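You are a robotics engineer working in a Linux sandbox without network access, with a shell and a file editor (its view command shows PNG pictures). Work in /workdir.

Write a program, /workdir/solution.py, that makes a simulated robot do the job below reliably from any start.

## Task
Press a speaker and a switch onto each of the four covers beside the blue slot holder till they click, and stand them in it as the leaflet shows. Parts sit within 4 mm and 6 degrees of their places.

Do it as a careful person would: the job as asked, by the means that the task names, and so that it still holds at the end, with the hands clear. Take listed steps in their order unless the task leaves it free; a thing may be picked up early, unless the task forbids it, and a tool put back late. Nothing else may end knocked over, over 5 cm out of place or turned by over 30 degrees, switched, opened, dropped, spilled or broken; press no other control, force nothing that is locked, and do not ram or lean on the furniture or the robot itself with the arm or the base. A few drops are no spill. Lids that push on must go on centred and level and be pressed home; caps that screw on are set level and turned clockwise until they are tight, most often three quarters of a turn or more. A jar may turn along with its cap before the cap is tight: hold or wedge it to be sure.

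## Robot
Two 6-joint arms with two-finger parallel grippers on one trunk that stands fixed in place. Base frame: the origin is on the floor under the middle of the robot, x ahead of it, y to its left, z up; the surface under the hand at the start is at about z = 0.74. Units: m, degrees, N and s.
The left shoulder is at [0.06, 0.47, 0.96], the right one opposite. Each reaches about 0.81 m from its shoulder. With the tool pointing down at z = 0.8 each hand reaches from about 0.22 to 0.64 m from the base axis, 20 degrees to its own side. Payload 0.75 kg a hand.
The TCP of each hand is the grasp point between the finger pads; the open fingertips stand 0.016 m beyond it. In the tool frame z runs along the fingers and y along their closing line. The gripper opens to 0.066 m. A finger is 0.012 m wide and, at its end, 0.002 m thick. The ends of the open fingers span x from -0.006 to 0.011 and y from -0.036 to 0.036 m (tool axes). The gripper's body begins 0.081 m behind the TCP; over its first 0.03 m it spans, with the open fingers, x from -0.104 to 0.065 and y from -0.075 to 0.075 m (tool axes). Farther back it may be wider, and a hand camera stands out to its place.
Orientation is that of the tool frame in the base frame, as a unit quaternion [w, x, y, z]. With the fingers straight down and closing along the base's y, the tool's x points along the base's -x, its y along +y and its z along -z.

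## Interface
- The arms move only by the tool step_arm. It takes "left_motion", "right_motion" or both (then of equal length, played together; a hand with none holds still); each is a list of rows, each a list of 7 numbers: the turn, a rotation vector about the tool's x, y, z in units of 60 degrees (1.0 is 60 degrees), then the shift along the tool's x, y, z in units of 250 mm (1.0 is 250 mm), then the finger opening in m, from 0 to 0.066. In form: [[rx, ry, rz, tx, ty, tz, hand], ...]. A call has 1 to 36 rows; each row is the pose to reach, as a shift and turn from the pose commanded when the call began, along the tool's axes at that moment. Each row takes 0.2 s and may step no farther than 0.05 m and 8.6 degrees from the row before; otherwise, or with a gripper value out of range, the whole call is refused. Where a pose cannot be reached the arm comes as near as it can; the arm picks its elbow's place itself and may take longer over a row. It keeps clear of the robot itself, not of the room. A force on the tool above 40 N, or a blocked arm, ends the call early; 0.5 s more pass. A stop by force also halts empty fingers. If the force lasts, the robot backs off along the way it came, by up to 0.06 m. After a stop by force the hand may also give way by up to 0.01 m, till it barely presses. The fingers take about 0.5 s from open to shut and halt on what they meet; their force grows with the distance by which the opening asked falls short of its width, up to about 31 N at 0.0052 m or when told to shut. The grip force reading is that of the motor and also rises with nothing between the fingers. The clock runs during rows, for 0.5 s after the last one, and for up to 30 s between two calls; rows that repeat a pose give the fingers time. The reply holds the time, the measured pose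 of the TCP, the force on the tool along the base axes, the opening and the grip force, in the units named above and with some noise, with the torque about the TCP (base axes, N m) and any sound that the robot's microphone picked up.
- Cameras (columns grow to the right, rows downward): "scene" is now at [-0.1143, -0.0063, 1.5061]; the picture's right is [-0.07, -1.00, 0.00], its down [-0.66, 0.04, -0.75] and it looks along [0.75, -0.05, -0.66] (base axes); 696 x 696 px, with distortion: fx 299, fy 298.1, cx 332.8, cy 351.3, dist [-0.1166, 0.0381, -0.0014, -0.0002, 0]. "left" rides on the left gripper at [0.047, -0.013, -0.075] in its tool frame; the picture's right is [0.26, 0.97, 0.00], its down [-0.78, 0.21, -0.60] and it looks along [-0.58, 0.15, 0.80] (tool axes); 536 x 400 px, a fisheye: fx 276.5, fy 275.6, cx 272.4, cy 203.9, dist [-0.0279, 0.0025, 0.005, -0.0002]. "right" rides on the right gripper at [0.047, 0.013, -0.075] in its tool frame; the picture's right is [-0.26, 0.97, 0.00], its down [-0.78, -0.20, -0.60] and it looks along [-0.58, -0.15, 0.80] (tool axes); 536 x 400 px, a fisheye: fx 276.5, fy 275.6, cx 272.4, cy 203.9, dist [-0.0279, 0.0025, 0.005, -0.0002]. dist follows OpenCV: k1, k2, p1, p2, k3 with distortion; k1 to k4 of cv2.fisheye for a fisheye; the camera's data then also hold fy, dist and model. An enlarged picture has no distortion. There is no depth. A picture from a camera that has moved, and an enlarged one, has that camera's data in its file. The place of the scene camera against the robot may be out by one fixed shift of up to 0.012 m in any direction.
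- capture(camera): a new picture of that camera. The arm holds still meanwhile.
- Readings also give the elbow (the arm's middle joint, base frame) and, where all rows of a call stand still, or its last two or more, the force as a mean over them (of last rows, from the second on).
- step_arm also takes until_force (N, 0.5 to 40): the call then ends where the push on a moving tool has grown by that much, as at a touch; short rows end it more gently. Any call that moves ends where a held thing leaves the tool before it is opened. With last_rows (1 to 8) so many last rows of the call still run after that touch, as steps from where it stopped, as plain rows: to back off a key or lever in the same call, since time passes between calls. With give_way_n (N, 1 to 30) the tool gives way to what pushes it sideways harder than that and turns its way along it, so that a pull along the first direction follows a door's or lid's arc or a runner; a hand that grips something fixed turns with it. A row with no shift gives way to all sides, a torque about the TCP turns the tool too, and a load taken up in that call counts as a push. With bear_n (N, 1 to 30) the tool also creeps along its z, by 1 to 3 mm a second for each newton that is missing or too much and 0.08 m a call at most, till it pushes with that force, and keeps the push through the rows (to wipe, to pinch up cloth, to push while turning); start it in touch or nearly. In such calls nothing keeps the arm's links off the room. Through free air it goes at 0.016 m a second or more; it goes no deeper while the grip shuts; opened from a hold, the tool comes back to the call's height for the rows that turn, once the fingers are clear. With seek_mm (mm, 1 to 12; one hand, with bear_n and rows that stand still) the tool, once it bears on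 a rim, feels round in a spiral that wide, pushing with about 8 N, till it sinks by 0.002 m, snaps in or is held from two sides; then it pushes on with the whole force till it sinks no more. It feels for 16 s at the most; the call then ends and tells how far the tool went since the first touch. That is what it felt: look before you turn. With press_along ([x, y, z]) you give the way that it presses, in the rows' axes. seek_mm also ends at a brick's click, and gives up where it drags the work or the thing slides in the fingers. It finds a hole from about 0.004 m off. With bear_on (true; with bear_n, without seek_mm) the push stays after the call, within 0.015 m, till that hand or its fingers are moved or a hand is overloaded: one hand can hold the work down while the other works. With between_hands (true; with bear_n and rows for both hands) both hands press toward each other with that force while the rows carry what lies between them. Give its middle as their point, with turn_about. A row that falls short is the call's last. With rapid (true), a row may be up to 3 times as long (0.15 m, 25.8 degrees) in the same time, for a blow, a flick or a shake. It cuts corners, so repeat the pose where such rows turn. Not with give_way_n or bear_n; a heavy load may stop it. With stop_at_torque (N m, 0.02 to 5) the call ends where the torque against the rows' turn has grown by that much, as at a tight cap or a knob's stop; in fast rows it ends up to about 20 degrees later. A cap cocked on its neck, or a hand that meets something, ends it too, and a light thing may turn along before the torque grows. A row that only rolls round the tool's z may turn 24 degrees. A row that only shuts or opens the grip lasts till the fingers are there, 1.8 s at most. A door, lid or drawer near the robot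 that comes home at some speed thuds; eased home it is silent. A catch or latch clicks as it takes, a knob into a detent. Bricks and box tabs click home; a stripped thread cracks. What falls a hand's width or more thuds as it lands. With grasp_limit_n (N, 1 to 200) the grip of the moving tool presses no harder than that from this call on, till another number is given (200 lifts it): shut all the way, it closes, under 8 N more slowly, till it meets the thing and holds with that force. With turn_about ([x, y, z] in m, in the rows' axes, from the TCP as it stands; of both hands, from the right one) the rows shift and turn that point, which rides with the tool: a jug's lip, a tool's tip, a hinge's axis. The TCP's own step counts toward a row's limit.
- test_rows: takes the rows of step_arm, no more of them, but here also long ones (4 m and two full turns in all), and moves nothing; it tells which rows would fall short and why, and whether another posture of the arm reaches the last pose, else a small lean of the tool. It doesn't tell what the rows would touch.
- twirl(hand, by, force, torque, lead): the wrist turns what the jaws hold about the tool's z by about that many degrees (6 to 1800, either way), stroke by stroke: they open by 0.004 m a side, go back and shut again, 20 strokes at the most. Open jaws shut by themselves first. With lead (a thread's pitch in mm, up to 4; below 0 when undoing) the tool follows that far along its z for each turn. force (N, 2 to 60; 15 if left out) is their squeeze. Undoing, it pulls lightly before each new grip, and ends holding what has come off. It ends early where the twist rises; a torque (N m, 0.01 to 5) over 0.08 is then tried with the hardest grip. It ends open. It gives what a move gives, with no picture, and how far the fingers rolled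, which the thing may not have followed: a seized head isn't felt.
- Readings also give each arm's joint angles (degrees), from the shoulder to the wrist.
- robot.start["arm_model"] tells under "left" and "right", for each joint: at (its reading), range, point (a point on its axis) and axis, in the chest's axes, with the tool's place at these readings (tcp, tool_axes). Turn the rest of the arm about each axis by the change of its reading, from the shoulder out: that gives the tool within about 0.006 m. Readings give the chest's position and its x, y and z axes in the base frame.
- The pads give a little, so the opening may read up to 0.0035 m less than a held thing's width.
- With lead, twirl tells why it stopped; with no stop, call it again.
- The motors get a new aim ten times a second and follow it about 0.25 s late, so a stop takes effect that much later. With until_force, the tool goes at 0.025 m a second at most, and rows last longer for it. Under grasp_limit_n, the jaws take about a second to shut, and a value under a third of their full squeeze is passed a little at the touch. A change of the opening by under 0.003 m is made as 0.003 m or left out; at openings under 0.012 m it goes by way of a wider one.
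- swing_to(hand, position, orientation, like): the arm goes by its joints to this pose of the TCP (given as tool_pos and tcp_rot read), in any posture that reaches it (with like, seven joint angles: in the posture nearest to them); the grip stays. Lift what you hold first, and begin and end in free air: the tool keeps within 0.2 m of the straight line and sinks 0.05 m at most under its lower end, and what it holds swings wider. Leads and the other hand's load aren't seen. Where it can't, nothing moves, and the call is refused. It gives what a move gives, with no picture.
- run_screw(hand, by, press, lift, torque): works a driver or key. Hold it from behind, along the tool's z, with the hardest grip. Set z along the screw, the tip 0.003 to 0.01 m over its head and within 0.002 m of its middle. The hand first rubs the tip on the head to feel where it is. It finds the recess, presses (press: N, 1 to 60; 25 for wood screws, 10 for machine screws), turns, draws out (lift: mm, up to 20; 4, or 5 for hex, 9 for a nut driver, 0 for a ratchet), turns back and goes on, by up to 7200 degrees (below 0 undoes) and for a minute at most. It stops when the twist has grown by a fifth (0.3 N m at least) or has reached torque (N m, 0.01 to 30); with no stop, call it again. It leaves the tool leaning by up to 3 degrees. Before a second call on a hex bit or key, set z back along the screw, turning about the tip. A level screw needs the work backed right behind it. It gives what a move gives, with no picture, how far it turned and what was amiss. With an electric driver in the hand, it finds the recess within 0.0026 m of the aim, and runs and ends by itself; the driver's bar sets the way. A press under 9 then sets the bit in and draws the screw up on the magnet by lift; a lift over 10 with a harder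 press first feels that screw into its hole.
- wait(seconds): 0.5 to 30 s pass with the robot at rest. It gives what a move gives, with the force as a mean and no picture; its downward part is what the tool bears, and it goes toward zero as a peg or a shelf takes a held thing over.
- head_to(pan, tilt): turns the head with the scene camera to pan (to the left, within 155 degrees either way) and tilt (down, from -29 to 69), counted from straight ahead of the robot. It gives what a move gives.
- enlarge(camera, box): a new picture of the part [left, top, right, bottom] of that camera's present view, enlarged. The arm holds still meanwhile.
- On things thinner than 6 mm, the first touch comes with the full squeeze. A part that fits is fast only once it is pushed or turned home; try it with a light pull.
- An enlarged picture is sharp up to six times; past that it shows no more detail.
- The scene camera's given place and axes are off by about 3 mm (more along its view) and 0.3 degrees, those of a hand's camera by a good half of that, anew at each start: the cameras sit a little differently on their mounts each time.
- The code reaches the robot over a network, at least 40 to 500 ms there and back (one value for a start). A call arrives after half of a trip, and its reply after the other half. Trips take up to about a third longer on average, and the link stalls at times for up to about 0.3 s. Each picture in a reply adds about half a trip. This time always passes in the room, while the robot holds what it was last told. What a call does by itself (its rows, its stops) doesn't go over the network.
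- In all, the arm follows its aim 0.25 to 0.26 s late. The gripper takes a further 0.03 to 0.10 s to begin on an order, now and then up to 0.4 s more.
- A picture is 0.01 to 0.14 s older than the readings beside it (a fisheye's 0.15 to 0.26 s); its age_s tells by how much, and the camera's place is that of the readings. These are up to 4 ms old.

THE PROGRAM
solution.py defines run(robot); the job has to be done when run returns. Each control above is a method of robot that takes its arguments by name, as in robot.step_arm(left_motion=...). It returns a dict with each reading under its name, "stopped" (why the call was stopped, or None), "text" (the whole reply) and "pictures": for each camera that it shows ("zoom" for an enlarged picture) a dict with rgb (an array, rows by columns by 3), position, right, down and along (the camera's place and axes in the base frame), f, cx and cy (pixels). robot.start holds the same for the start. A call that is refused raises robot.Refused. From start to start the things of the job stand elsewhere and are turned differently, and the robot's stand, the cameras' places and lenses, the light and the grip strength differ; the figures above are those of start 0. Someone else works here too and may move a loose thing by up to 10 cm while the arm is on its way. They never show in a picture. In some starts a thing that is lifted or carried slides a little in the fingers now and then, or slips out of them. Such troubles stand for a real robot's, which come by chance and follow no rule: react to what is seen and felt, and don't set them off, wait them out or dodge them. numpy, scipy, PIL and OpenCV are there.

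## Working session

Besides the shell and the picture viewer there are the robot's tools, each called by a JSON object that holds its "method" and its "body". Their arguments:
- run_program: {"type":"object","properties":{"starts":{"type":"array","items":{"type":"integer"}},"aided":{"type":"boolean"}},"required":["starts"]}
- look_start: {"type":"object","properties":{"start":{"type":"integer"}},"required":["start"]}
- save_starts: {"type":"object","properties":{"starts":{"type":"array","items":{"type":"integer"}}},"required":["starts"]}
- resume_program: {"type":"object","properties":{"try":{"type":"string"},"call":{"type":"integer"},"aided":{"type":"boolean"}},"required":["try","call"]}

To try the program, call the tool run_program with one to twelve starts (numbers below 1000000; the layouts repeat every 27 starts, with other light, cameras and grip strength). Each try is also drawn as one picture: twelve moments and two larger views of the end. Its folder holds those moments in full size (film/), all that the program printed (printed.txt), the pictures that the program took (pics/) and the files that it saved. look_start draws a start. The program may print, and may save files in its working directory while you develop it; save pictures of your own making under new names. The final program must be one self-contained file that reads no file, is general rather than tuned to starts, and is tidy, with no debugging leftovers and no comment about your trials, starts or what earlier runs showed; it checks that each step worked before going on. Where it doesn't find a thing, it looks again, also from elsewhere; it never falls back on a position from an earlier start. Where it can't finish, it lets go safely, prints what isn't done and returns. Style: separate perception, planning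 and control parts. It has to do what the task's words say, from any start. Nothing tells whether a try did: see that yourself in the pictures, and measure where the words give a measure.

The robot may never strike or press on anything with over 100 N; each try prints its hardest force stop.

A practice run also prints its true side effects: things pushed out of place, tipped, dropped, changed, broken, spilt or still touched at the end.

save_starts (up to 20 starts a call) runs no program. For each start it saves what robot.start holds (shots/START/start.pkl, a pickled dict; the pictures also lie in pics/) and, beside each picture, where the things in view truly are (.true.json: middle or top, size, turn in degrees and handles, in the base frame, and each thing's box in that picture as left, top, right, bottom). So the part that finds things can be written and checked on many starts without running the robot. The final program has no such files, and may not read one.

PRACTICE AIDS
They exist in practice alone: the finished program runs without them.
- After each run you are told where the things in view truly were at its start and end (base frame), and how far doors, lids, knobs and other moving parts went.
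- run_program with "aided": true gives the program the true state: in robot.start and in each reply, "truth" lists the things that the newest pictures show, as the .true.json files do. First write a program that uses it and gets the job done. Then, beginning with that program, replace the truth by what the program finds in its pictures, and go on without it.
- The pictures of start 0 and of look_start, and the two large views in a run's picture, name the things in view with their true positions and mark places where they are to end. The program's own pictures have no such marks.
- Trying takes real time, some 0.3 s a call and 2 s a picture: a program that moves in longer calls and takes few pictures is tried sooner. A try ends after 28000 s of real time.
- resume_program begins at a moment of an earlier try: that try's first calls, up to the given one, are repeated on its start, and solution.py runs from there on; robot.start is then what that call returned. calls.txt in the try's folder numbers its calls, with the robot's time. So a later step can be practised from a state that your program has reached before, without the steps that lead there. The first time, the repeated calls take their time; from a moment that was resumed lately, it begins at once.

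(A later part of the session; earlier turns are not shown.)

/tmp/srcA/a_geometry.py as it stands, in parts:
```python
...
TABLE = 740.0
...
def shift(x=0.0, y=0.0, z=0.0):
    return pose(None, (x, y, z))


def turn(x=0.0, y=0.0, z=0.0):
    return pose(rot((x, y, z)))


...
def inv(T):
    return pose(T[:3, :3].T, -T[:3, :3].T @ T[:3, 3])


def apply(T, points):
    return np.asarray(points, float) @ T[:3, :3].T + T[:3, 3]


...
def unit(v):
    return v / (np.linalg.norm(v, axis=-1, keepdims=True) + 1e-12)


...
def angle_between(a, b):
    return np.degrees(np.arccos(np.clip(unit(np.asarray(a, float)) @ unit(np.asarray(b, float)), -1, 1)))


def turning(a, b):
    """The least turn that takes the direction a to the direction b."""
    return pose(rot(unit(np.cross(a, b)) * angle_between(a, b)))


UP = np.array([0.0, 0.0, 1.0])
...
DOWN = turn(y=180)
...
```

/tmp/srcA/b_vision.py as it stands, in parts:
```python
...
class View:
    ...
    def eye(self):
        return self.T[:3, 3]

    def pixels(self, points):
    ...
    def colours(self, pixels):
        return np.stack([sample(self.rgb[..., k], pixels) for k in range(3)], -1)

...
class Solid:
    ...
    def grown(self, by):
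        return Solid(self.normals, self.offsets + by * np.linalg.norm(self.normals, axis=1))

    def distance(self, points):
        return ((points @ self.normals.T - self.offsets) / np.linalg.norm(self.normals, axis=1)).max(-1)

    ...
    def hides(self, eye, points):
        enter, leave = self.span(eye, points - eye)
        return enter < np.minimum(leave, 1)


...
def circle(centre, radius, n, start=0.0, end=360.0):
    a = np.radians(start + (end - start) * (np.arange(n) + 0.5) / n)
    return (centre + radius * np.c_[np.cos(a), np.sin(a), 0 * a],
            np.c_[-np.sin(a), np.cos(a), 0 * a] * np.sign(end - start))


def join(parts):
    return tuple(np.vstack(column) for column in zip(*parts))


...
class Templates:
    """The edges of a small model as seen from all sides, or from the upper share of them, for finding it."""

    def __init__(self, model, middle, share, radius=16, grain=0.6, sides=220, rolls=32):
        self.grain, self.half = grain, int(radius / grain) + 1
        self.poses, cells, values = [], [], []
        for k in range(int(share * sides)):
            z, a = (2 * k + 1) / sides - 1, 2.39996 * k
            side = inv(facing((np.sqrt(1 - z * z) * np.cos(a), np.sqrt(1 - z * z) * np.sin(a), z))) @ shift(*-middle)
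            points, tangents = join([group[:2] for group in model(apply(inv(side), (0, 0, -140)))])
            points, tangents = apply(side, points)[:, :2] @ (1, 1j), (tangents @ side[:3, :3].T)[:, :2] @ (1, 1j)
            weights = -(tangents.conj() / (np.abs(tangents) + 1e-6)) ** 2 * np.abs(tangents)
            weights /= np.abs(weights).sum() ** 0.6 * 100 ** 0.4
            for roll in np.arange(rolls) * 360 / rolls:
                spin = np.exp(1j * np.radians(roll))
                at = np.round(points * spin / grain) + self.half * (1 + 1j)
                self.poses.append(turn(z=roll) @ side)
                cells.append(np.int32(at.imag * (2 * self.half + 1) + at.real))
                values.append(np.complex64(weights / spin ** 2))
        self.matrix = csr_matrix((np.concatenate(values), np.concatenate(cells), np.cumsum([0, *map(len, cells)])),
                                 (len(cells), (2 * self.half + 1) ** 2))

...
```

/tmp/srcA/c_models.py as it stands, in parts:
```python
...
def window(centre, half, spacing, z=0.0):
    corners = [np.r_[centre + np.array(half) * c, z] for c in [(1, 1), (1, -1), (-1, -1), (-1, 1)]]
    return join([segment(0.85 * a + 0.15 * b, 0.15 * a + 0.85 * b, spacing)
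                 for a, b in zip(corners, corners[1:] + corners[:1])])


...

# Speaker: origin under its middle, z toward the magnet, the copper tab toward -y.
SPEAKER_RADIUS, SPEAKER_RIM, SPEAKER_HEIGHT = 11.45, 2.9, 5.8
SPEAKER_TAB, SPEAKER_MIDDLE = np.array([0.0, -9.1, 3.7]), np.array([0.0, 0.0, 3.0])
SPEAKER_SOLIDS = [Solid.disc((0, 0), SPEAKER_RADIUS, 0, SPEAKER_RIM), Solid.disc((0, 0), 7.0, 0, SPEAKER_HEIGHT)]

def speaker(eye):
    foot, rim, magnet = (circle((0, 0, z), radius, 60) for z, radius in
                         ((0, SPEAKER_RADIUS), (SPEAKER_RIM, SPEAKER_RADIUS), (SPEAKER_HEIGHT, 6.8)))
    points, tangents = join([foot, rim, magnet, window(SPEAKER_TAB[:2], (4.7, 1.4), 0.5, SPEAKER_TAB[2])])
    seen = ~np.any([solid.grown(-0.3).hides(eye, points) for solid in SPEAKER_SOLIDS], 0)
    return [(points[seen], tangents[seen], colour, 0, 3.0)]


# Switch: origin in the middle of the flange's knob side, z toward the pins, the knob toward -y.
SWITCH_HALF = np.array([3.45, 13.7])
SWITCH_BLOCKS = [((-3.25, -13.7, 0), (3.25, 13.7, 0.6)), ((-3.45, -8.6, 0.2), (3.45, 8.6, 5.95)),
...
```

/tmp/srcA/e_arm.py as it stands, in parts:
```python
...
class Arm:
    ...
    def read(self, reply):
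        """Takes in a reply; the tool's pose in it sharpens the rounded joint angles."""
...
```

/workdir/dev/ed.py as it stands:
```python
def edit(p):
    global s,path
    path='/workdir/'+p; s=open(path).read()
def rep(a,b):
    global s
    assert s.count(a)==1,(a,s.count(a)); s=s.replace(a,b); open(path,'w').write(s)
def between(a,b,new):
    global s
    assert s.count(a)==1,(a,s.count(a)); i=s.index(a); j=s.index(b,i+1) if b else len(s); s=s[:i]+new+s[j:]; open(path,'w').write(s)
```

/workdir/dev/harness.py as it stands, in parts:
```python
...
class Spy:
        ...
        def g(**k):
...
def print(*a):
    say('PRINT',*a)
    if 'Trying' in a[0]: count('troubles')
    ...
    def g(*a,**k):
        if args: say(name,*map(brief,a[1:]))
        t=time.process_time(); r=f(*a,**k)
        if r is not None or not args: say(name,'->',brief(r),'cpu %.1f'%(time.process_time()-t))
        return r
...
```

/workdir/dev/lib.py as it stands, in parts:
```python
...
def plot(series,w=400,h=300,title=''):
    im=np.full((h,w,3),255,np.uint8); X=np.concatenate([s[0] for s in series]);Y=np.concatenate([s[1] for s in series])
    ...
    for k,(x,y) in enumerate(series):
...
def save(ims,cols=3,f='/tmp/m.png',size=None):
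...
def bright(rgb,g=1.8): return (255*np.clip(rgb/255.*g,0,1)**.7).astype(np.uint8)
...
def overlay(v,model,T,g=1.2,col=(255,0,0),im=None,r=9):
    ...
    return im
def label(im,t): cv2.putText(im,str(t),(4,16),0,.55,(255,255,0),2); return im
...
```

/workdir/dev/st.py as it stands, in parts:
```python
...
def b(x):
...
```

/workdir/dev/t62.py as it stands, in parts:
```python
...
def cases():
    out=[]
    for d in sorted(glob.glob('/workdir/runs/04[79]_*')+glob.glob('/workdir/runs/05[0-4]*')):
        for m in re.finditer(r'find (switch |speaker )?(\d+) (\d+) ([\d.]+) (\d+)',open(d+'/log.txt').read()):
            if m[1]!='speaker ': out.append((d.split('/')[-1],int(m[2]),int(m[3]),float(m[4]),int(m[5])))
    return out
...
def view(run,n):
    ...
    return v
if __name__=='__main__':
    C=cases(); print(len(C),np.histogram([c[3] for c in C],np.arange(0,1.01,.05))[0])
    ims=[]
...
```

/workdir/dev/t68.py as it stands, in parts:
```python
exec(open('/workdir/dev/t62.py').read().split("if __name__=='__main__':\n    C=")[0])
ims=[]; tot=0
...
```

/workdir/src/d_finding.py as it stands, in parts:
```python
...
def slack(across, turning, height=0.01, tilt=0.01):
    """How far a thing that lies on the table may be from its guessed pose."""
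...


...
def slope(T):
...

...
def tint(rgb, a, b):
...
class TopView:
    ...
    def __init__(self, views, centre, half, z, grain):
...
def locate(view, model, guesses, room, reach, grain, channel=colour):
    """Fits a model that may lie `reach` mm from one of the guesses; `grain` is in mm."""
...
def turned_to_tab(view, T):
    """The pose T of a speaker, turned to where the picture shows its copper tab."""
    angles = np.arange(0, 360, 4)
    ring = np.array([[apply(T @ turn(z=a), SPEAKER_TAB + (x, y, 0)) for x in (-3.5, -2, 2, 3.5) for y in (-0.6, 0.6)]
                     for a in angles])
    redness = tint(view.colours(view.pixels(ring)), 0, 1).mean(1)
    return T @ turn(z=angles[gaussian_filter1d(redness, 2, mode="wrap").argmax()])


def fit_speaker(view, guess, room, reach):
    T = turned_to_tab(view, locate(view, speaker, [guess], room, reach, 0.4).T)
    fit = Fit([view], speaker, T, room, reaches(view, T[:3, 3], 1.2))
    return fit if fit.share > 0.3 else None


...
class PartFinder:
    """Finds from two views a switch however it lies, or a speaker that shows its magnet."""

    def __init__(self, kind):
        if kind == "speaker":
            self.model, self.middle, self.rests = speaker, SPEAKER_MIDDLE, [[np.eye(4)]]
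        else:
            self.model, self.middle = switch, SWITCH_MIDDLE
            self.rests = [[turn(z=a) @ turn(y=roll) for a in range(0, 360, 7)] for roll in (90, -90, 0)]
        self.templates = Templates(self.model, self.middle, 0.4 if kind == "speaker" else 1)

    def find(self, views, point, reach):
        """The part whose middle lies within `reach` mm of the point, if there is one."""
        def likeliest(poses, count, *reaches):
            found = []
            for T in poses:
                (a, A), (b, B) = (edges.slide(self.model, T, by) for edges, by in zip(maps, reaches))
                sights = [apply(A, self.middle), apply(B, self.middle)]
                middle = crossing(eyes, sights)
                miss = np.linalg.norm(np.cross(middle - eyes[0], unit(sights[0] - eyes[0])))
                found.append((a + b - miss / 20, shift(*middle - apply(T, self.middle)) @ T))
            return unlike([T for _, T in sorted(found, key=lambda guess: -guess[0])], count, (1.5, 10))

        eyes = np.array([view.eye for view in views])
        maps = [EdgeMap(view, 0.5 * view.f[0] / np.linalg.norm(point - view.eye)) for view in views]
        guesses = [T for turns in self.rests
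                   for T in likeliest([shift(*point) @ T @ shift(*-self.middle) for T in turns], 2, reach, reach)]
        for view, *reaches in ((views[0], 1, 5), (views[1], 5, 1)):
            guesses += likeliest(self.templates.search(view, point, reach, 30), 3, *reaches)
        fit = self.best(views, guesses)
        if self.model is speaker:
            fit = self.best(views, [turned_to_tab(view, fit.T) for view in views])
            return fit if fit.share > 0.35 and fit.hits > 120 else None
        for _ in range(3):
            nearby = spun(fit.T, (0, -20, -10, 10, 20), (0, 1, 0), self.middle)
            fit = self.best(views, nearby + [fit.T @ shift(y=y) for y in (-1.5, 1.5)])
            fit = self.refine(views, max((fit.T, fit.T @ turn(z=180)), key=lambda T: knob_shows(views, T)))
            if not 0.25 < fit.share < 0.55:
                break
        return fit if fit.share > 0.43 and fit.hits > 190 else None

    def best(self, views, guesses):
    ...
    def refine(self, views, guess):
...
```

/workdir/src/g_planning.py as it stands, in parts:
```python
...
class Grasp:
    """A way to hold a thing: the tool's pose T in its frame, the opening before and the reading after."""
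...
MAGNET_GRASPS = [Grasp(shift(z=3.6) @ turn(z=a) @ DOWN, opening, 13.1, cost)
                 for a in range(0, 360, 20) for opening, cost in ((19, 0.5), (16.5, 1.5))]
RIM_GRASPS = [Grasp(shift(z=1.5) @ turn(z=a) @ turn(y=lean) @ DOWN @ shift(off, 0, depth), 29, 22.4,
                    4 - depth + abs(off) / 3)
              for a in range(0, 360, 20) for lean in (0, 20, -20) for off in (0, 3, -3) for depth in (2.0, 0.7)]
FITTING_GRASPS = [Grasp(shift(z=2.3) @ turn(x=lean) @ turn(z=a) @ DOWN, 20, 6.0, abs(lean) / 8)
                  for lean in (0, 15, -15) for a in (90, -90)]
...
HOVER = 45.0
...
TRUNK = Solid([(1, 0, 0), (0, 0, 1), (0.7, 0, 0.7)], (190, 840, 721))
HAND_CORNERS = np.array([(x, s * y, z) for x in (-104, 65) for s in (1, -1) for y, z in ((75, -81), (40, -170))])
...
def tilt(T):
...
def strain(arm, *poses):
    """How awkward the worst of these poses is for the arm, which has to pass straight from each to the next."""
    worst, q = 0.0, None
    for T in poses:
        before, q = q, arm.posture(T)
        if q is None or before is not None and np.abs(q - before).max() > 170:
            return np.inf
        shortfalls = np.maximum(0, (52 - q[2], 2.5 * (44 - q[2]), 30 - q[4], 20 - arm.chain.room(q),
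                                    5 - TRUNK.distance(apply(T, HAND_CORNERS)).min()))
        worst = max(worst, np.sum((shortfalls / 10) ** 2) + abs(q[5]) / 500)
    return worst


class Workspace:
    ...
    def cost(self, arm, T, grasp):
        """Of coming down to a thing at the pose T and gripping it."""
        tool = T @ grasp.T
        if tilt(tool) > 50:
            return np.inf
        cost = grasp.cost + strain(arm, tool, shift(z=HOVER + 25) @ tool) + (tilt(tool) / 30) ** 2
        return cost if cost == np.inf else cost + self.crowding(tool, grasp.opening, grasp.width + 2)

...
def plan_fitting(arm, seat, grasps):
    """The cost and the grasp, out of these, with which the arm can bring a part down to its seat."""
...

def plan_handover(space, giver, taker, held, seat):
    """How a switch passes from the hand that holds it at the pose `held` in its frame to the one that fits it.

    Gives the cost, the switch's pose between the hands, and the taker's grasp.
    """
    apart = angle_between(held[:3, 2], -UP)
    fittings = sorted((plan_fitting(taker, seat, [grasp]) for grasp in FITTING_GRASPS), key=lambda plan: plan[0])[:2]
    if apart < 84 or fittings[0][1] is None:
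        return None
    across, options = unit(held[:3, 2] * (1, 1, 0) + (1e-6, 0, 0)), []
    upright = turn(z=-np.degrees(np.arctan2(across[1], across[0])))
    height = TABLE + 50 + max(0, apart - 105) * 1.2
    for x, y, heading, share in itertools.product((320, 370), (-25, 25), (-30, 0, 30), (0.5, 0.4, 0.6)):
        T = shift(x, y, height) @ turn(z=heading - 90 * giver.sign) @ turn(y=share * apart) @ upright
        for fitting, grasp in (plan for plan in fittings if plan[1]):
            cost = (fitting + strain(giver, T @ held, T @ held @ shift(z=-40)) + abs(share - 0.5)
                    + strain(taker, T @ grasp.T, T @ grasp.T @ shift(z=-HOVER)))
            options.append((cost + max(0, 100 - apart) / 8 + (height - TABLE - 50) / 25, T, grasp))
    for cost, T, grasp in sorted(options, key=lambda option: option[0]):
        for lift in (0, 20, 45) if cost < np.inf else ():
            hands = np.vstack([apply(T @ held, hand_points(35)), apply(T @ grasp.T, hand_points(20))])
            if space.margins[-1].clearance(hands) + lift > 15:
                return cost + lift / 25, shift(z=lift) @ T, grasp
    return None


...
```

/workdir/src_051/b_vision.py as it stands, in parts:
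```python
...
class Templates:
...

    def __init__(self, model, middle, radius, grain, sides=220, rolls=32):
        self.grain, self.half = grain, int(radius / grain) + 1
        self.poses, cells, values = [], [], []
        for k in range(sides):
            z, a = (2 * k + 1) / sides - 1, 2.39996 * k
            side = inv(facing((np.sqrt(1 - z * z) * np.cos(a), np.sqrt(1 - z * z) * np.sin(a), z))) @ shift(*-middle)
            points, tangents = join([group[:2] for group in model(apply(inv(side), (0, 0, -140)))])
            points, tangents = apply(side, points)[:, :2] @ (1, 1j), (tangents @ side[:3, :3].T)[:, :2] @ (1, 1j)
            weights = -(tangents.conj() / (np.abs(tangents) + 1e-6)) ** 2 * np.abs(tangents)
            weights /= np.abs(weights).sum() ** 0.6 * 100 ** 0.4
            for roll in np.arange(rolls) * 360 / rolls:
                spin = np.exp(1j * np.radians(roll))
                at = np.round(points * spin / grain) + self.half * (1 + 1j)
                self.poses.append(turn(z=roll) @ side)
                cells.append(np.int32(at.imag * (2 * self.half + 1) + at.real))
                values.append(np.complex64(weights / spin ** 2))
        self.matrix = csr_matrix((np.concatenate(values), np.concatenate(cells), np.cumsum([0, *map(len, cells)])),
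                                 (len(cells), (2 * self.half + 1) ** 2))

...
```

```bash
cd /workdir; cp -r src src_059; cat > /tmp/e.py <<'EOF'
exec(open('/workdir/dev/ed.py').read())
edit('src/c_models.py')
between('''def speaker(eye):''','''# Switch: origin''','''def speaker(eye):
    foot, rim, magnet = (circle((0, 0, z), radius, 60) for z, radius in
                         ((0, SPEAKER_RADIUS), (SPEAKER_RIM, SPEAKER_RADIUS), (SPEAKER_HEIGHT, 6.8)))
    points, tangents = join([foot, rim, magnet, window(SPEAKER_TAB[:2], (4.7, 1.4), 0.5, SPEAKER_TAB[2])])
    seen = ~np.any([solid.grown(-0.3).hides(eye, points) for solid in SPEAKER_SOLIDS], 0)
    cone = [(*circle((0, 0, 0), CONE_RADIUS, 60), greenness, 1, 3.0)] if eye[2] < 0 else []
    return [(points[seen], tangents[seen], colour, 0, 3.0)] + cone


''')
rep('''SPEAKER_RADIUS, SPEAKER_RIM, SPEAKER_HEIGHT = 11.45, 2.9, 5.8''','''SPEAKER_RADIUS, CONE_RADIUS, SPEAKER_RIM, SPEAKER_HEIGHT = 11.45, 9.95, 2.9, 5.8''')
rep('''# Speaker: origin under its middle, z''','''# Speaker: origin in the middle of its cone, z''')
edit('src/d_finding.py')
rep('''    """The pose T of a speaker, turned to where the picture shows its copper tab."""
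''','''    """The pose T of a speaker, turned to where the picture shows its copper tab, if that side is seen."""
    if apply(inv(T), view.eye)[2] < 0:
        return T
''')
rep('''    """Finds from two views a switch however it lies, or a speaker that shows its magnet."""''','''    """Finds a small part from two views, however it lies."""''')
rep('''speaker, SPEAKER_MIDDLE, [[np.eye(4)]]''','''speaker, SPEAKER_MIDDLE, [[np.eye(4)], [turn(x=180)]]''')
rep('''Templates(self.model, self.middle, 0.4 if kind == "speaker" else 1)''','''Templates(self.model, self.middle)''')
edit('src/b_vision.py')
rep('''as seen from all sides, or from the upper share of them, for finding it."""''','''as seen from all sides, for finding it."""''')
rep('''def __init__(self, model, middle, share, radius''','''def __init__(self, model, middle, radius''')
rep('''range(int(share * sides))''','''range(sides)''')
EOF
python3 /tmp/e.py; cat > dev/t69.py <<'EOF'
exec(open('/workdir/dev/t62.py').read().split("if __name__=='__main__':\n    C=")[0])
t=time.time(); F=PartFinder('speaker'); print(time.time()-t)
C=[]
for d in sorted(glob.glob('/workdir/runs/05[1-9]*')):
    for m in re.finditer(r'find speaker (\d+) (\d+) ([\d.]+) (\d+)',open(d+'/log.txt').read()): C.append((d.split('/')[-1],int(m[1]),int(m[2]),float(m[3]),int(m[4])))
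ims=[]; best=PartFinder.best
def bb(s,views,G):
    fits=[s.refine(views,T) for T in G]; f=max(fits,key=lambda fit: fit.share*fit.hits**.5)
    if len(G)>2: s.o=[(round(g.share,2),g.hits) for up in (1,-1) for g in sorted([g for g in fits if g.T[2,2]*up>0],key=lambda g:-g.hits)[:1]]
    return f
PartFinder.best=bb
for run,a,c,sh,h in C:
    V=[view(run,a),view(run,c)]; t=time.time(); f=F.find(V,V[0].p,9)
    print(run,a,sh,h,'->',f and (round(f.share,2),f.hits,round(slope(f.T)),b(apply(f.T,SPEAKER_MIDDLE))),F.o,'%.1fs'%(time.time()-t),flush=True)
    if f and (slope(f.T)>90 or sh<.35):
        for v in V:
            im=bright(v.rgb,1.2); overlay(v,speaker,f.T,im=im,r=14); ims.append(label(cv2.resize(im,(260,260),interpolation=cv2.INTER_AREA),'%s %d'%(run,v.call)))
save(ims,6)
EOF
python3 dev/t69.py
```

```text
0.32522058486938477
052_start36 84 0.91 166 -> (np.float64(0.58), 214, 17, '[381.6 -55.1 747.5]') [(np.float64(0.57), 212), (np.float64(0.21), 67)] 3.3s
052_start36 104 0.55 205 -> (np.float64(0.55), 205, 9, '[381.1 -57.5 745.8]') [(np.float64(0.56), 206), (np.float64(0.25), 79)] 3.4s
054_start33 490 0.54 199 -> (np.float64(0.54), 199, 1, '[362.7 180.9 755. ]') [(np.float64(0.54), 199), (np.float64(0.55), 165)] 3.5s
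054_start33 527 0.15 47 -> None [(np.float64(0.18), 68), (np.float64(0.18), 61)] 3.5s
054_start33 531 0.19 66 -> None [(np.float64(0.12), 46), (np.float64(0.21), 69)] 3.6s
054_start33 535 0.51 190 -> (np.float64(0.51), 190, 2, '[362.6 180.8 755. ]') [(np.float64(0.49), 183), (np.float64(0.52), 159)] 3.6s
054_start33 596 0.16 50 -> None [(np.float64(0.24), 93), (np.float64(0.24), 91)] 4.2s
054_start33 600 0.16 55 -> None [(np.float64(0.09), 34), (np.float64(0.29), 99)] 4.2s
054_start33 625 0.26 72 -> None [(np.float64(0.18), 74), (np.float64(0.15), 62)] 3.9s
054_start33 629 0.2 68 -> None [(np.float64(0.19), 79), (np.float64(0.19), 63)] 3.8s
054_start33 656 0.18 60 -> None [(np.float64(0.07), 27), (np.float64(0.26), 85)] 3.8s
054_start33 660 0.23 80 -> None [(np.float64(0.09), 32), (np.float64(0.26), 93)] 4.1s
054_start33 687 0.15 53 -> None [(np.float64(0.21), 92), (np.float64(0.25), 88)] 3.6s
054_start33 691 0.19 55 -> None [(np.float64(0.09), 35), (np.float64(0.27), 89)] 3.8s
054_start33 718 0.19 67 -> None [(np.float64(0.07), 27), (np.float64(0.25), 84)] 3.6s
054_start33 722 0.15 54 -> None [(np.float64(0.11), 39), (np.float64(0.24), 100)] 3.9s
054_start35 366 0.44 163 -> (np.float64(0.44), 163, 5, '[378.4 105.5 746.6]') [(np.float64(0.46), 168), (np.float64(0.25), 77)] 3.9s
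058_start33 573 0.45 163 -> (np.float64(0.45), 163, 21, '[392.3 144.5 745.6]') [(np.float64(0.47), 168), (np.float64(0.21), 63)] 3.7s
058_start33 606 0.4 143 -> (np.float64(0.4), 143, 17, '[392.1 141.4 745.3]') [(np.float64(0.39), 144), (np.float64(0.19), 57)] 3.9s
058_start33 633 0.0 0 -> None [(np.float64(0.1), 38), (np.float64(0.16), 64)] 3.9s
058_start33 637 0.0 0 -> None [(np.float64(0.12), 44), (np.float64(0.19), 68)] 3.8s
058_start33 641 0.49 175 -> (np.float64(0.49), 175, 23, '[388.8 155.  745.6]') [(np.float64(0.46), 167), (np.float64(0.23), 71)] 4.0s
058_start33 672 0.39 138 -> (np.float64(0.39), 138, 21, '[388.1 155.4 746.4]') [(np.float64(0.42), 150), (np.float64(0.19), 57)] 4.6s
058_start33 703 0.55 193 -> (np.float64(0.55), 193, 26, '[388.1 151.7 746.1]') [(np.float64(0.46), 170), (np.float64(0.16), 49)] 3.9s
058_start33 732 0.0 0 -> None [(np.float64(0.11), 40), (np.float64(0.12), 49)] 3.8s
058_start33 736 0.0 0 -> None [(np.float64(0.19), 77), (np.float64(0.19), 68)] 3.9s
058_start33 740 0.51 182 -> (np.float64(0.51), 182, 25, '[388.2 151.4 746.1]') [(np.float64(0.4), 144), (np.float64(0.13), 40)] 4.0s
058_start33 769 0.0 0 -> None [(np.float64(0.11), 42), (np.float64(0.13), 50)] 3.6s
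058_start33 773 0.0 0 -> None [(np.float64(0.21), 75), (np.float64(0.2), 67)] 3.6s
058_start33 777 0.57 178 -> (np.float64(0.57), 178, 36, '[386.  145.8 747.9]') [(np.float64(0.57), 180), (np.float64(0.1), 30)] 3.6s
058_start33 806 0.56 177 -> (np.float64(0.56), 177, 36, '[385.8 146.4 747.4]') [(np.float64(0.56), 177), (np.float64(0.17), 51)] 3.9s
058_start33 835 0.54 171 -> (np.float64(0.54), 171, 36, '[385.6 146.1 747.5]') [(np.float64(0.5), 179), (np.float64(0.16), 48)] 3.6s
059_start33 573 0.46 163 -> (np.float64(0.46), 163, 21, '[392.4 144.4 745.5]') [(np.float64(0.45), 161), (np.float64(0.22), 66)] 4.0s
059_start33 615 0.0 0 -> (np.float64(0.44), 135, 147, '[295.9 123.3 745.7]') [(np.float64(0.14), 51), (np.float64(0.45), 138)] 4.0s
059_start33 619 0.0 0 -> None [(np.float64(0.16), 58), (np.float64(0.34), 104)] 4.2s
059_start33 646 0.42 154 -> (np.float64(0.44), 132, 147, '[295.5 123.3 746.4]') [(np.float64(0.13), 47), (np.float64(0.45), 137)] 3.7s
059_start33 676 0.0 0 -> None [(np.float64(0.03), 11), (np.float64(0.27), 99)] 3.8s
059_start33 680 0.0 0 -> None [(np.float64(0.22), 81), (np.float64(0.23), 69)] 3.6s
059_start33 684 0.4 149 -> (np.float64(0.44), 132, 147, '[295.5 123.2 745.9]') [(np.float64(0.14), 50), (np.float64(0.44), 134)] 3.8s
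059_start33 714 0.41 150 -> (np.float64(0.45), 135, 147, '[295.4 123.2 745.8]') [(np.float64(0.15), 54), (np.float64(0.44), 137)] 3.9s
059_start33 749 0.0 0 -> None [(np.float64(0.14), 58), (np.float64(0.19), 74)] 4.0s
059_start33 753 0.0 0 -> None [(np.float64(0.19), 77), (np.float64(0.19), 65)] 3.8s
059_start33 757 0.43 159 -> (np.float64(0.46), 141, 147, '[295.8 122.8 745.6]') [(np.float64(0.15), 56), (np.float64(0.45), 139)] 3.7s
059_start33 795 0.0 0 -> None [(np.float64(0.2), 74), (np.float64(0.35), 105)] 3.5s
059_start33 799 0.0 0 -> None [(np.float64(0.14), 50), (np.float64(0.18), 56)] 3.3s
```

View /tmp/m.png

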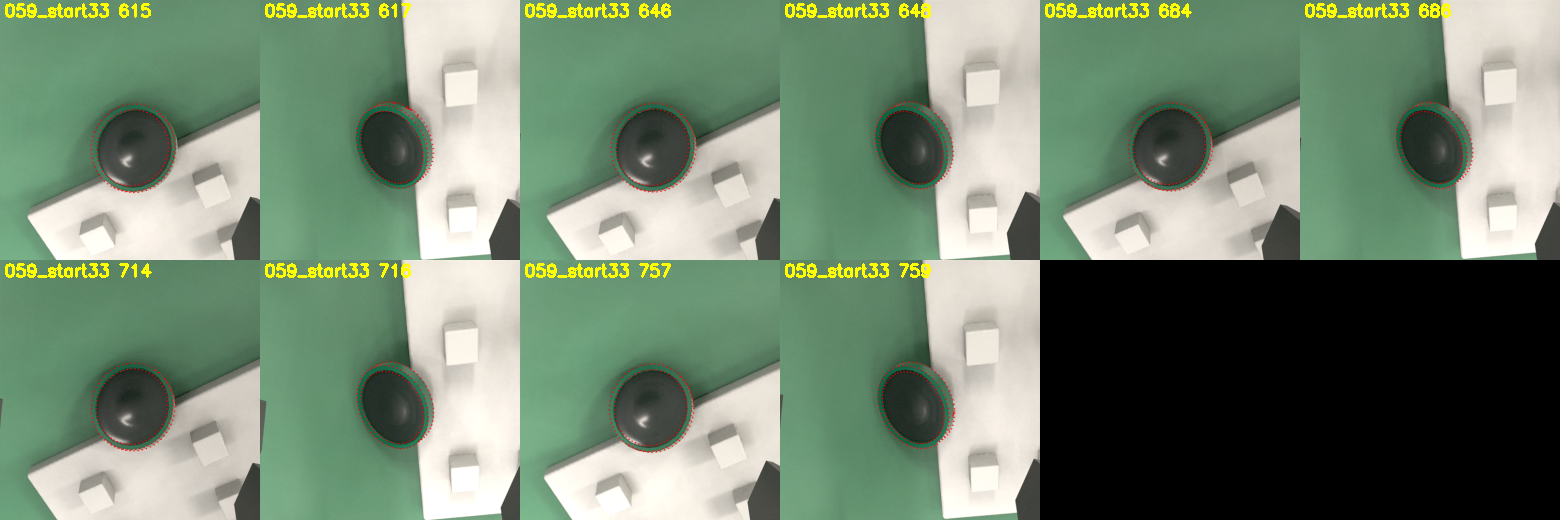

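```bash
cd /workdir; cat > /tmp/t.py <<'EOF'
exec(open('/workdir/dev/t62.py').read().split("if __name__=='__main__':\n    C=")[0])
ims=[]
def prof(v,T,name):
    r=np.arange(0,13.01,.1); a=np.radians(np.arange(0,360,5))
    P=np.stack([r[:,None]*np.cos(a),r[:,None]*np.sin(a),0*r[:,None]*a],-1)
    c=v.colours(v.pixels(apply(T,P))); m=np.median(c,1)
    ims.append(plot([(r,m[:,0]),(r,m[:,1]),(r,m[:,2]),(r,200*tint(m,1,0))],400,250,name))
    ims.append(cv2.resize(bright(c.transpose(1,0,2),1.2),(400,250)))
for n in (795,797,799,801):
    v=view('059_start33',n); best=None
    for T in [shift(262,108,745.8)@turn(x=180)]:
        f=locate(v,speaker,[T],slack(3,1,.01,.01),6,.4); print(n,f.share,f.hits,f.T[:3,3],np.linalg.norm(v.eye-f.T[:3,3]))
        if n!=801: prof(v,f.T,str(n))
for run,n in (('054_start33',490),('054_start33',535),('059_start33',573)):
    v=view(run,n); prof(v,v.fits[0][1]@shift(z=2.9),str(n))
save(ims,4)
EOF
python3 /tmp/t.py
```

```text
795 0.30666666666666664 46 [264.02 107.27 745.8 ] 140.28826931654862
797 0.42105263157894735 64 [264.25 107.18 745.8 ] 142.2164530145179
799 0.18543046357615894 28 [264.21 107.39 745.8 ] 140.82794702138554
801 0.24183006535947713 37 [263.65 107.05 745.8 ] 141.02345458540128
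```

View /tmp/m.png

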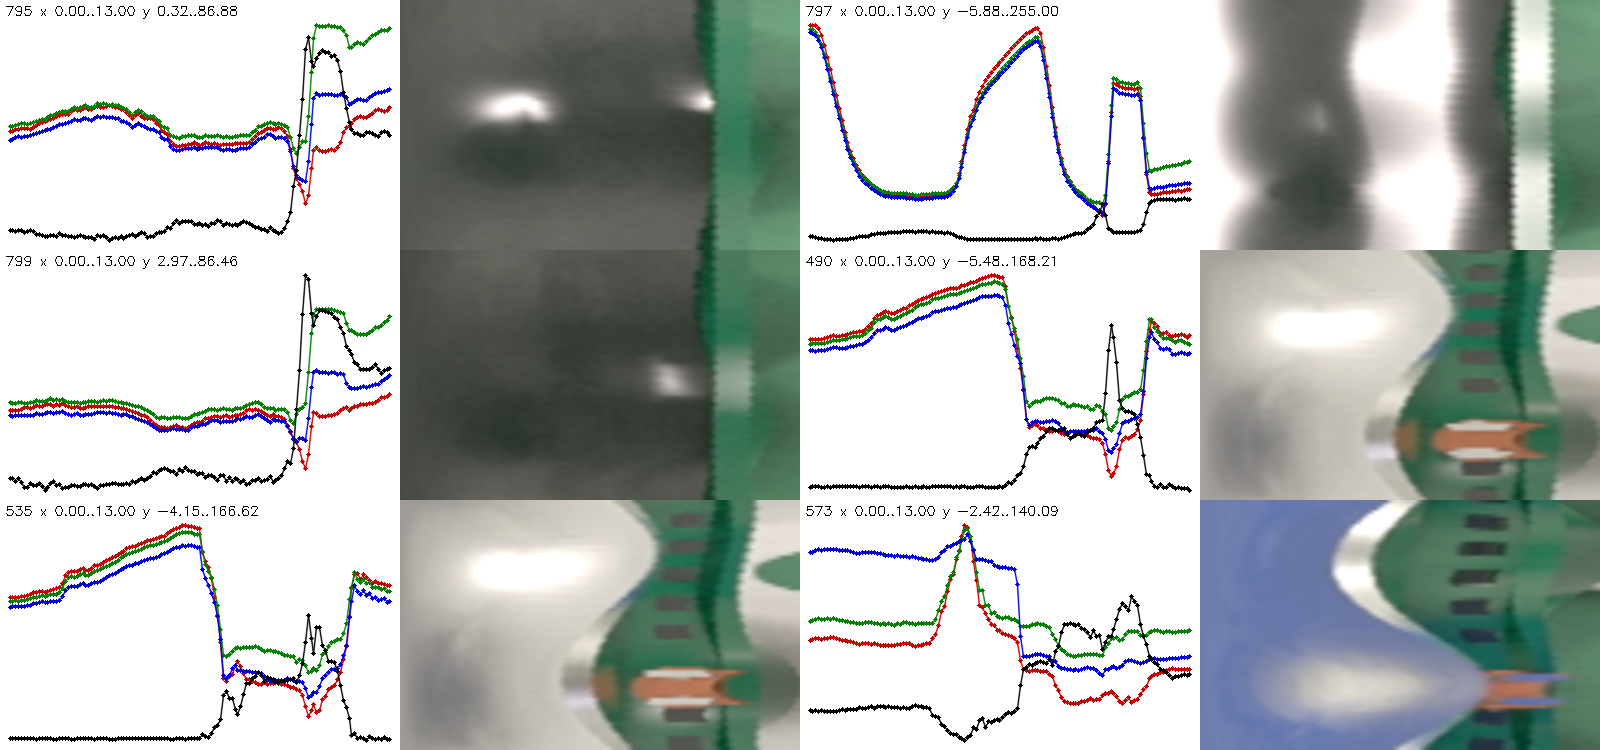

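```bash
cd /workdir; cat > /tmp/e.py <<'EOF'
exec(open('/workdir/dev/ed.py').read())
edit('src/c_models.py')
rep('11.45, 9.95, 2.9','11.45, 10.25, 2.9')
rep('CONE_RADIUS, 60)','CONE_RADIUS, 90)')
edit('src/d_finding.py')
rep('''def fit_speaker(''','''def side_agrees(view, T):
    """Whether the picture has the side that a speaker at this pose would show: the green basket or the black cone."""
    ring = view.colours(view.pixels(apply(T, circle((0, 0, 1.5), 8.3, 24)[0])))
    return (np.median(tint(ring, 1, 0)) > 0.09) == (apply(inv(T), view.eye)[2] > 0)


def fit_speaker(''')
rep('''        fit = self.best(views, guesses)
        if self.model is speaker:
            fit = self.best(views, [turned_to_tab(view, fit.T) for view in views])
            return fit if fit.share > 0.35 and fit.hits > 120 else None
        for _ in range(3):
''','''        return (self.best_speaker if self.model is speaker else self.best_switch)(views, guesses)

    def best_speaker(self, views, guesses):
        fit = self.best(views, [T for T in guesses if any(side_agrees(view, T) for view in views)] or guesses)
        fit = self.best(views, [turned_to_tab(view, fit.T) for view in views])
        return fit if fit.share > 0.35 and fit.hits > 120 else None

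    def best_switch(self, views, guesses):
        fit = self.best(views, guesses)
        for _ in range(3):
''')
EOF
python3 /tmp/e.py; python3 dev/t69.py | sed 's/np.float64//g' | grep -v "058_"
```

```text
0.27297043800354004Traceback (most recent call last):
  File "/workdir/dev/t69.py", line 14, in <module>
    print(run,a,sh,h,'->',f and (round(f.share,2),f.hits,round(slope(f.T)),b(apply(f.T,SPEAKER_MIDDLE))),F.o,'%.1fs'%(time.time()-t),flush=True)
                                                                                                         ^^^
AttributeError: 'PartFinder' object has no attribute 'o'
```

```bash
cd /workdir; sed -i 's/if len(G)>2: s.o=/if len(G)!=2 or not hasattr(s,"o"): s.o=/' dev/t69.py; python3 dev/t69.py | sed 's/np.float64//g' | grep -v "058_"
```

```text
0.29528069496154785
052_start36 84 0.91 166 -> ((0.57), 211, 17, '[381.6 -55.1 747.4]') [((0.52), 179), ((0.22), 83)] 3.4s
052_start36 104 0.55 205 -> ((0.56), 206, 9, '[381.1 -57.5 745.8]') [((0.52), 179), ((0.22), 83)] 3.6s
054_start33 490 0.54 199 -> ((0.54), 199, 1, '[362.7 180.9 755. ]') [((0.54), 199), ((0.31), 111)] 3.9s
054_start33 527 0.15 47 -> None [((0.22), 64), ((0.19), 65)] 3.7s
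054_start33 531 0.19 66 -> None [((0.23), 79), ((0.17), 69)] 4.1s
054_start33 535 0.51 190 -> ((0.51), 190, 2, '[362.6 180.8 755. ]') [((0.49), 183)] 3.9s
054_start33 596 0.16 50 -> None [((0.21), 104), ((0.18), 65)] 4.2s
054_start33 600 0.16 55 -> None [((0.09), 34), ((0.28), 104)] 4.0s
054_start33 625 0.26 72 -> None [((0.15), 76), ((0.14), 62)] 3.6s
054_start33 629 0.2 68 -> None [((0.15), 66)] 3.5s
054_start33 656 0.18 60 -> None [((0.07), 27), ((0.16), 71)] 4.0s
054_start33 660 0.23 80 -> None [((0.09), 32), ((0.23), 96)] 4.0s
054_start33 687 0.15 53 -> None [((0.2), 82), ((0.28), 103)] 3.7s
054_start33 691 0.19 55 -> None [((0.09), 32), ((0.26), 94)] 3.8s
054_start33 718 0.19 67 -> None [((0.19), 85), ((0.24), 82)] 4.0s
054_start33 722 0.15 54 -> None [((0.11), 39), ((0.25), 100)] 3.8s
054_start35 366 0.44 163 -> ((0.44), 163, 5, '[378.4 105.5 746.6]') [((0.46), 168), ((0.22), 81)] 4.0s
059_start33 573 0.46 163 -> ((0.46), 163, 21, '[392.4 144.4 745.5]') [((0.45), 161)] 3.4s
059_start33 615 0.0 0 -> None [((0.14), 51), ((0.37), 138)] 3.7s
059_start33 619 0.0 0 -> None [((0.16), 58), ((0.34), 124)] 3.7s
059_start33 646 0.42 154 -> ((0.36), 132, 147, '[295.5 123.3 746.6]') [((0.13), 47), ((0.37), 136)] 3.6s
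059_start33 676 0.0 0 -> None [((0.03), 11), ((0.19), 86)] 3.7s
059_start33 680 0.0 0 -> None [((0.22), 81), ((0.12), 51)] 3.6s
059_start33 684 0.4 149 -> ((0.37), 134, 147, '[295.5 123.2 745.8]') [((0.14), 50), ((0.37), 137)] 3.9s
059_start33 714 0.41 150 -> ((0.38), 138, 147, '[295.4 123.2 745.9]') [((0.15), 54), ((0.37), 137)] 3.5s
059_start33 749 0.0 0 -> None [((0.16), 82), ((0.07), 27)] 3.4s
059_start33 753 0.0 0 -> None [((0.18), 77), ((0.15), 67)] 3.4s
059_start33 757 0.43 159 -> ((0.38), 141, 147, '[295.8 122.8 745.6]') [((0.15), 56), ((0.38), 140)] 3.9s
059_start33 795 0.0 0 -> None [((0.3), 107)] 3.6s
059_start33 799 0.0 0 -> None [((0.15), 55)] 3.6s
```

```bash
cd /workdir; cat > /tmp/t.py <<'EOF'
exec(open('/workdir/dev/t62.py').read().split("if __name__=='__main__':\n    C=")[0])
F=PartFinder('speaker'); sp0=speaker
pairs=[(615,617),(619,621),(646,648),(757,759),(795,797),(799,801)]
VV=[[view('059_start33',n) for n in p] for p in pairs]
G=[shift(295.5,123.3,746)@turning(UP,unit(np.array([.55,.05,-.84])))@shift(z=-3)]*4+[shift(264,107.2,745.8)@turn(x=180)]*2
for ch,pol in ((greenness,1),(strongest_colour,1),(colour,0)):
  for R in (10.05,10.2,10.3,10.4):
    def m(eye):
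        g=sp0(eye); return [g[0],(*circle((0,0,0),R,60),ch,pol,3.0)]
    F.model=m; fs=[F.refine(V,F.refine(V,g).T) for V,g in zip(VV,G)]
    print(ch.__name__,R,[(round(float(f.share),2),f.hits) for f in fs],b(fs[-1].T[:3,3]),b(fs[-2].T[:3,3]))
EOF
python3 /tmp/t.py
```

```text
greenness 10.05 [(0.45, 137), (0.35, 105), (0.45, 135), (0.45, 136), (0.36, 110), (0.15, 46)] [263.8 107.9 745.5] [264.1 107.1 745.4]
greenness 10.2 [(0.44, 133), (0.35, 105), (0.45, 135), (0.45, 136), (0.36, 109), (0.17, 52)] [263.8 107.9 745.5] [264.1 107.1 745.4]
greenness 10.3 [(0.36, 108), (0.35, 106), (0.45, 136), (0.46, 139), (0.36, 109), (0.13, 39)] [264.2 107.5 744.7] [264.1 107.1 745.4]
greenness 10.4 [(0.34, 104), (0.36, 107), (0.45, 134), (0.45, 136), (0.36, 109), (0.12, 37)] [263.3 107.2 746.9] [264.1 107.1 745.4]
strongest_colour 10.05 [(0.46, 139), (0.34, 101), (0.47, 140), (0.48, 145), (0.38, 115), (0.15, 44)] [264.6 107.1 745. ] [264.1 107.1 745.4]
strongest_colour 10.2 [(0.43, 130), (0.35, 105), (0.43, 129), (0.45, 136), (0.37, 112), (0.13, 40)] [264.6 107.1 744.7] [264.2 107.1 745.5]
strongest_colour 10.3 [(0.44, 131), (0.38, 115), (0.44, 132), (0.46, 139), (0.27, 81), (0.15, 46)] [264.5 107.3 744.4] [264.2 107.2 745.3]
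strongest_colour 10.4 [(0.43, 130), (0.38, 115), (0.44, 131), (0.46, 137), (0.21, 62), (0.16, 48)] [264.4 107.2 744.5] [264.1 107.3 745.3]
colour 10.05 [(0.42, 126), (0.42, 127), (0.5, 151), (0.51, 154), (0.36, 109), (0.29, 89)] [264.2 107.2 745.1] [264.1 107.1 745.5]
colour 10.2 [(0.68, 205), (0.5, 149), (0.64, 194), (0.74, 222), (0.68, 206), (0.02, 7)] [264.3 107.  744.6] [264.1 107.1 745.6]
colour 10.3 [(0.77, 232), (0.68, 205), (0.77, 231), (0.78, 234), (0.74, 224), (0.54, 163)] [264.2 107.  744.8] [264.1 107.1 745.6]
colour 10.4 [(0.68, 204), (0.66, 200), (0.69, 208), (0.72, 217), (0.53, 159), (0.5, 150)] [264.2 107.  744.7] [264.2 107.1 745.4]
```

```bash
cd /workdir; cat > /tmp/e.py <<'EOF'
exec(open('/workdir/dev/ed.py').read())
edit('src/c_models.py')
rep('SPEAKER_RADIUS, CONE_RADIUS, SPEAKER_RIM, SPEAKER_HEIGHT = 11.45, 10.25, 2.9, 5.8','SPEAKER_RADIUS, SPEAKER_RIM, SPEAKER_HEIGHT = 11.45, 2.9, 5.8')
between('''def speaker(eye):''','''# Switch: origin''','''def speaker(eye):
    circles = [circle((0, 0, z), radius, 60) for z, radius in
               ((0, SPEAKER_RADIUS), (SPEAKER_RIM, SPEAKER_RADIUS), (SPEAKER_HEIGHT, 6.8) if eye[2] > 0 else (0, 10.3))]
    points, tangents = join(circles + [window(SPEAKER_TAB[:2], (4.7, 1.4), 0.5, SPEAKER_TAB[2])])
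    seen = ~np.any([solid.grown(-0.3).hides(eye, points) for solid in SPEAKER_SOLIDS], 0)
    return [(points[seen], tangents[seen], colour, 0, 3.0)]


''')
EOF
python3 /tmp/e.py; python3 dev/t69.py | sed 's/np.float64//g' | grep -v "058_" | cut -c1-100
```

```text
0.27980709075927734
052_start36 84 0.91 166 -> ((0.57), 211, 17, '[381.6 -55.1 747.4]') [((0.52), 179), ((0.23), 74)] 2.
052_start36 104 0.55 205 -> ((0.56), 206, 9, '[381.1 -57.5 745.8]') [((0.52), 179), ((0.23), 74)] 2.
054_start33 490 0.54 199 -> ((0.54), 199, 1, '[362.7 180.9 755. ]') [((0.54), 199), ((0.54), 164)] 2
054_start33 527 0.15 47 -> ((0.4), 123, 103, '[373.1  96.8 755.5]') [((0.39), 121)] 2.7s
054_start33 531 0.19 66 -> ((0.41), 130, 122, '[380.2 105.2 751.6]') [((0.23), 69), ((0.4), 128)] 2.
054_start33 535 0.51 190 -> ((0.51), 190, 2, '[362.6 180.8 755. ]') [((0.49), 183), ((0.53), 160)] 2
054_start33 596 0.16 50 -> ((0.45), 144, 89, '[256.9 279.4 733. ]') [((0.41), 151), ((0.26), 78)] 2.
054_start33 600 0.16 55 -> None [((0.19), 59), ((0.38), 115)] 2.8s
054_start33 625 0.26 72 -> None [((0.2), 69), ((0.16), 59)] 2.9s
054_start33 629 0.2 68 -> None [((0.23), 70), ((0.21), 71)] 2.7s
054_start33 656 0.18 60 -> None [((0.3), 103), ((0.23), 68)] 2.8s
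054_start33 660 0.23 80 -> ((0.43), 131, 103, '[252.1 283.  733.4]') [((0.19), 60), ((0.4), 147)] 3.
054_start33 687 0.15 53 -> ((0.45), 141, 88, '[256.6 279.8 735.8]') [((0.41), 152), ((0.29), 82)] 3.
054_start33 691 0.19 55 -> ((0.41), 150, 102, '[252.1 282.3 732.4]') [((0.09), 32), ((0.4), 147)] 3.
054_start33 718 0.19 67 -> None [((0.32), 101), ((0.26), 91)] 3.4s
054_start33 722 0.15 54 -> None [((0.11), 39), ((0.27), 99)] 3.4s
054_start35 366 0.44 163 -> ((0.44), 163, 5, '[378.4 105.5 746.6]') [((0.46), 168), ((0.3), 91)] 3.5
059_start33 573 0.46 163 -> ((0.46), 163, 21, '[392.4 144.4 745.5]') [((0.45), 161)] 3.9s
059_start33 615 0.0 0 -> ((0.76), 230, 147, '[295.5 123.7 747.3]') [((0.14), 51), ((0.75), 236)] 4.3
059_start33 619 0.0 0 -> ((0.71), 219, 147, '[295.5 123.1 745.9]') [((0.16), 58), ((0.72), 222)] 3.7
059_start33 646 0.42 154 -> ((0.76), 231, 147, '[295.4 123.2 746.5]') [((0.13), 47), ((0.75), 234)] 
059_start33 676 0.0 0 -> ((0.44), 143, 90, '[388.6 269.5 750.6]') [((0.15), 53), ((0.43), 140)] 3.4s
059_start33 680 0.0 0 -> None [((0.33), 126), ((0.21), 69)] 3.1s
059_start33 684 0.4 149 -> ((0.76), 230, 147, '[295.3 123.2 746.1]') [((0.14), 50), ((0.75), 231)] 3
059_start33 714 0.41 150 -> ((0.77), 232, 147, '[295.4 123.1 745.8]') [((0.15), 54), ((0.76), 233)] 
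059_start33 749 0.0 0 -> None [((0.09), 31), ((0.21), 75)] 3.4s
059_start33 753 0.0 0 -> ((0.35), 130, 71, '[373.5  87.  742. ]') [((0.37), 137), ((0.22), 73)] 3.3s
059_start33 757 0.43 159 -> ((0.79), 239, 147, '[295.8 122.9 745.8]') [((0.15), 56), ((0.78), 241)] 
059_start33 795 0.0 0 -> ((0.74), 224, 180, '[264.1 107.1 742.5]') [((0.75), 227)] 3.3s
059_start33 799 0.0 0 -> ((0.54), 165, 180, '[264.1 107.1 741.9]') [((0.54), 164)] 3.6s
```

```bash
cd /workdir; cat > /tmp/e.py <<'EOF'
exec(open('/workdir/dev/ed.py').read())
edit('src/d_finding.py')
between('''        fit = self.best(views, [T for T in guesses if any(side''','''    def best_switch''','''        likely = [T for T in guesses if abs(T[2, 2]) > 0.5 and any(side_agrees(view, T) for view in views)]
        fit = self.best(views, likely or guesses)
        fit = self.best(views, [turned_to_tab(view, fit.T) for view in views])
        least = 0.35 if slope(fit.T) < 50 else 0.45 if slope(fit.T) > 130 else 0.55
        return fit if fit.share > least and fit.hits > 120 else None

''')

edit('src/g_planning.py')
between('''RIM_GRASPS = [''','''FITTING_GRASPS = [''','''RIM_GRASPS = [Grasp(shift(z=1.5) @ turn(x=over) @ turn(z=a) @ turn(y=lean) @ DOWN @ shift(off, 0, depth), 29, 22.2,
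                    4 - depth + abs(off) / 3) for over in (0, 180) for a in range(0, 360, 20)
              for lean in (0, 20, -20) for off in (0, 3, -3) for depth in (2.2, 0.7)]
''')
rep('''        cost = grasp.cost + strain(arm, tool, shift(z=HOVER + 25) @ tool) + (tilt(tool) / 30) ** 2
''','''        cost = grasp.cost + strain(arm, tool, tool @ shift(z=-35), shift(z=HOVER + 25) @ tool) + (tilt(tool) / 30) ** 2
''')
rep('''                                    5 - TRUNK.distance(apply(T, HAND_CORNERS)).min()))''','''                                    2 * (5 - TRUNK.distance(apply(T, HAND_CORNERS)).min())))''')
between('''def plan_handover(''','''    height = TABLE + 50''','''def plan_handover(space, giver, taker, held, seat):
    """How a part passes from the hand that holds it at the pose `held` in its frame to one that can fit it.

    Gives the cost, the part's pose between the hands, and the taker's grasp.
    """
    apart = angle_between(held[:3, 2], -UP)
    if seat is None:
        fittings = [(0, grasp) for grasp in MAGNET_GRASPS[::2] if abs(grasp.T[:3, 1] @ held[:3, 1]) < 0.2]
    else:
        fittings = sorted((plan_fitting(taker, seat, [grasp]) for grasp in FITTING_GRASPS), key=lambda plan: plan[0])[:2]
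    if apart < 84 or not fittings or fittings[0][1] is None:
        return None
    across, options = unit((held[:3, 2] - 1e-3 * held[:3, 0]) * (1, 1, 0)), []
    upright = turn(z=-np.degrees(np.arctan2(across[1], across[0])))
''')
EOF
python3 /tmp/e.py; python3 dev/t69.py | sed 's/np.float64//g' | grep -v "058_" | cut -c1-70 | grep -v None
```

```text
0.2966127395629883
052_start36 84 0.91 166 -> ((0.57), 211, 17, '[381.6 -55.1 747.4]') [(
052_start36 104 0.55 205 -> ((0.56), 206, 9, '[381.1 -57.5 745.8]') [(
054_start33 490 0.54 199 -> ((0.54), 199, 1, '[362.7 180.9 755. ]') [(
054_start33 535 0.51 190 -> ((0.51), 190, 2, '[362.6 180.8 755. ]') [(
054_start35 366 0.44 163 -> ((0.44), 163, 5, '[378.4 105.5 746.6]') [(
059_start33 573 0.46 163 -> ((0.46), 163, 21, '[392.4 144.4 745.5]') [
059_start33 615 0.0 0 -> ((0.76), 230, 147, '[295.5 123.7 747.3]') [((
059_start33 619 0.0 0 -> ((0.71), 219, 147, '[295.5 123.1 745.9]') [((
059_start33 646 0.42 154 -> ((0.76), 231, 147, '[295.4 123.2 746.5]') 
059_start33 684 0.4 149 -> ((0.76), 230, 147, '[295.3 123.2 746.1]') [
059_start33 714 0.41 150 -> ((0.77), 232, 147, '[295.4 123.1 745.8]') 
059_start33 757 0.43 159 -> ((0.79), 239, 147, '[295.8 122.9 745.8]') 
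059_start33 795 0.0 0 -> ((0.74), 224, 180, '[264.1 107.1 742.5]') [((
059_start33 799 0.0 0 -> ((0.54), 165, 180, '[264.1 107.1 741.9]') [((
```

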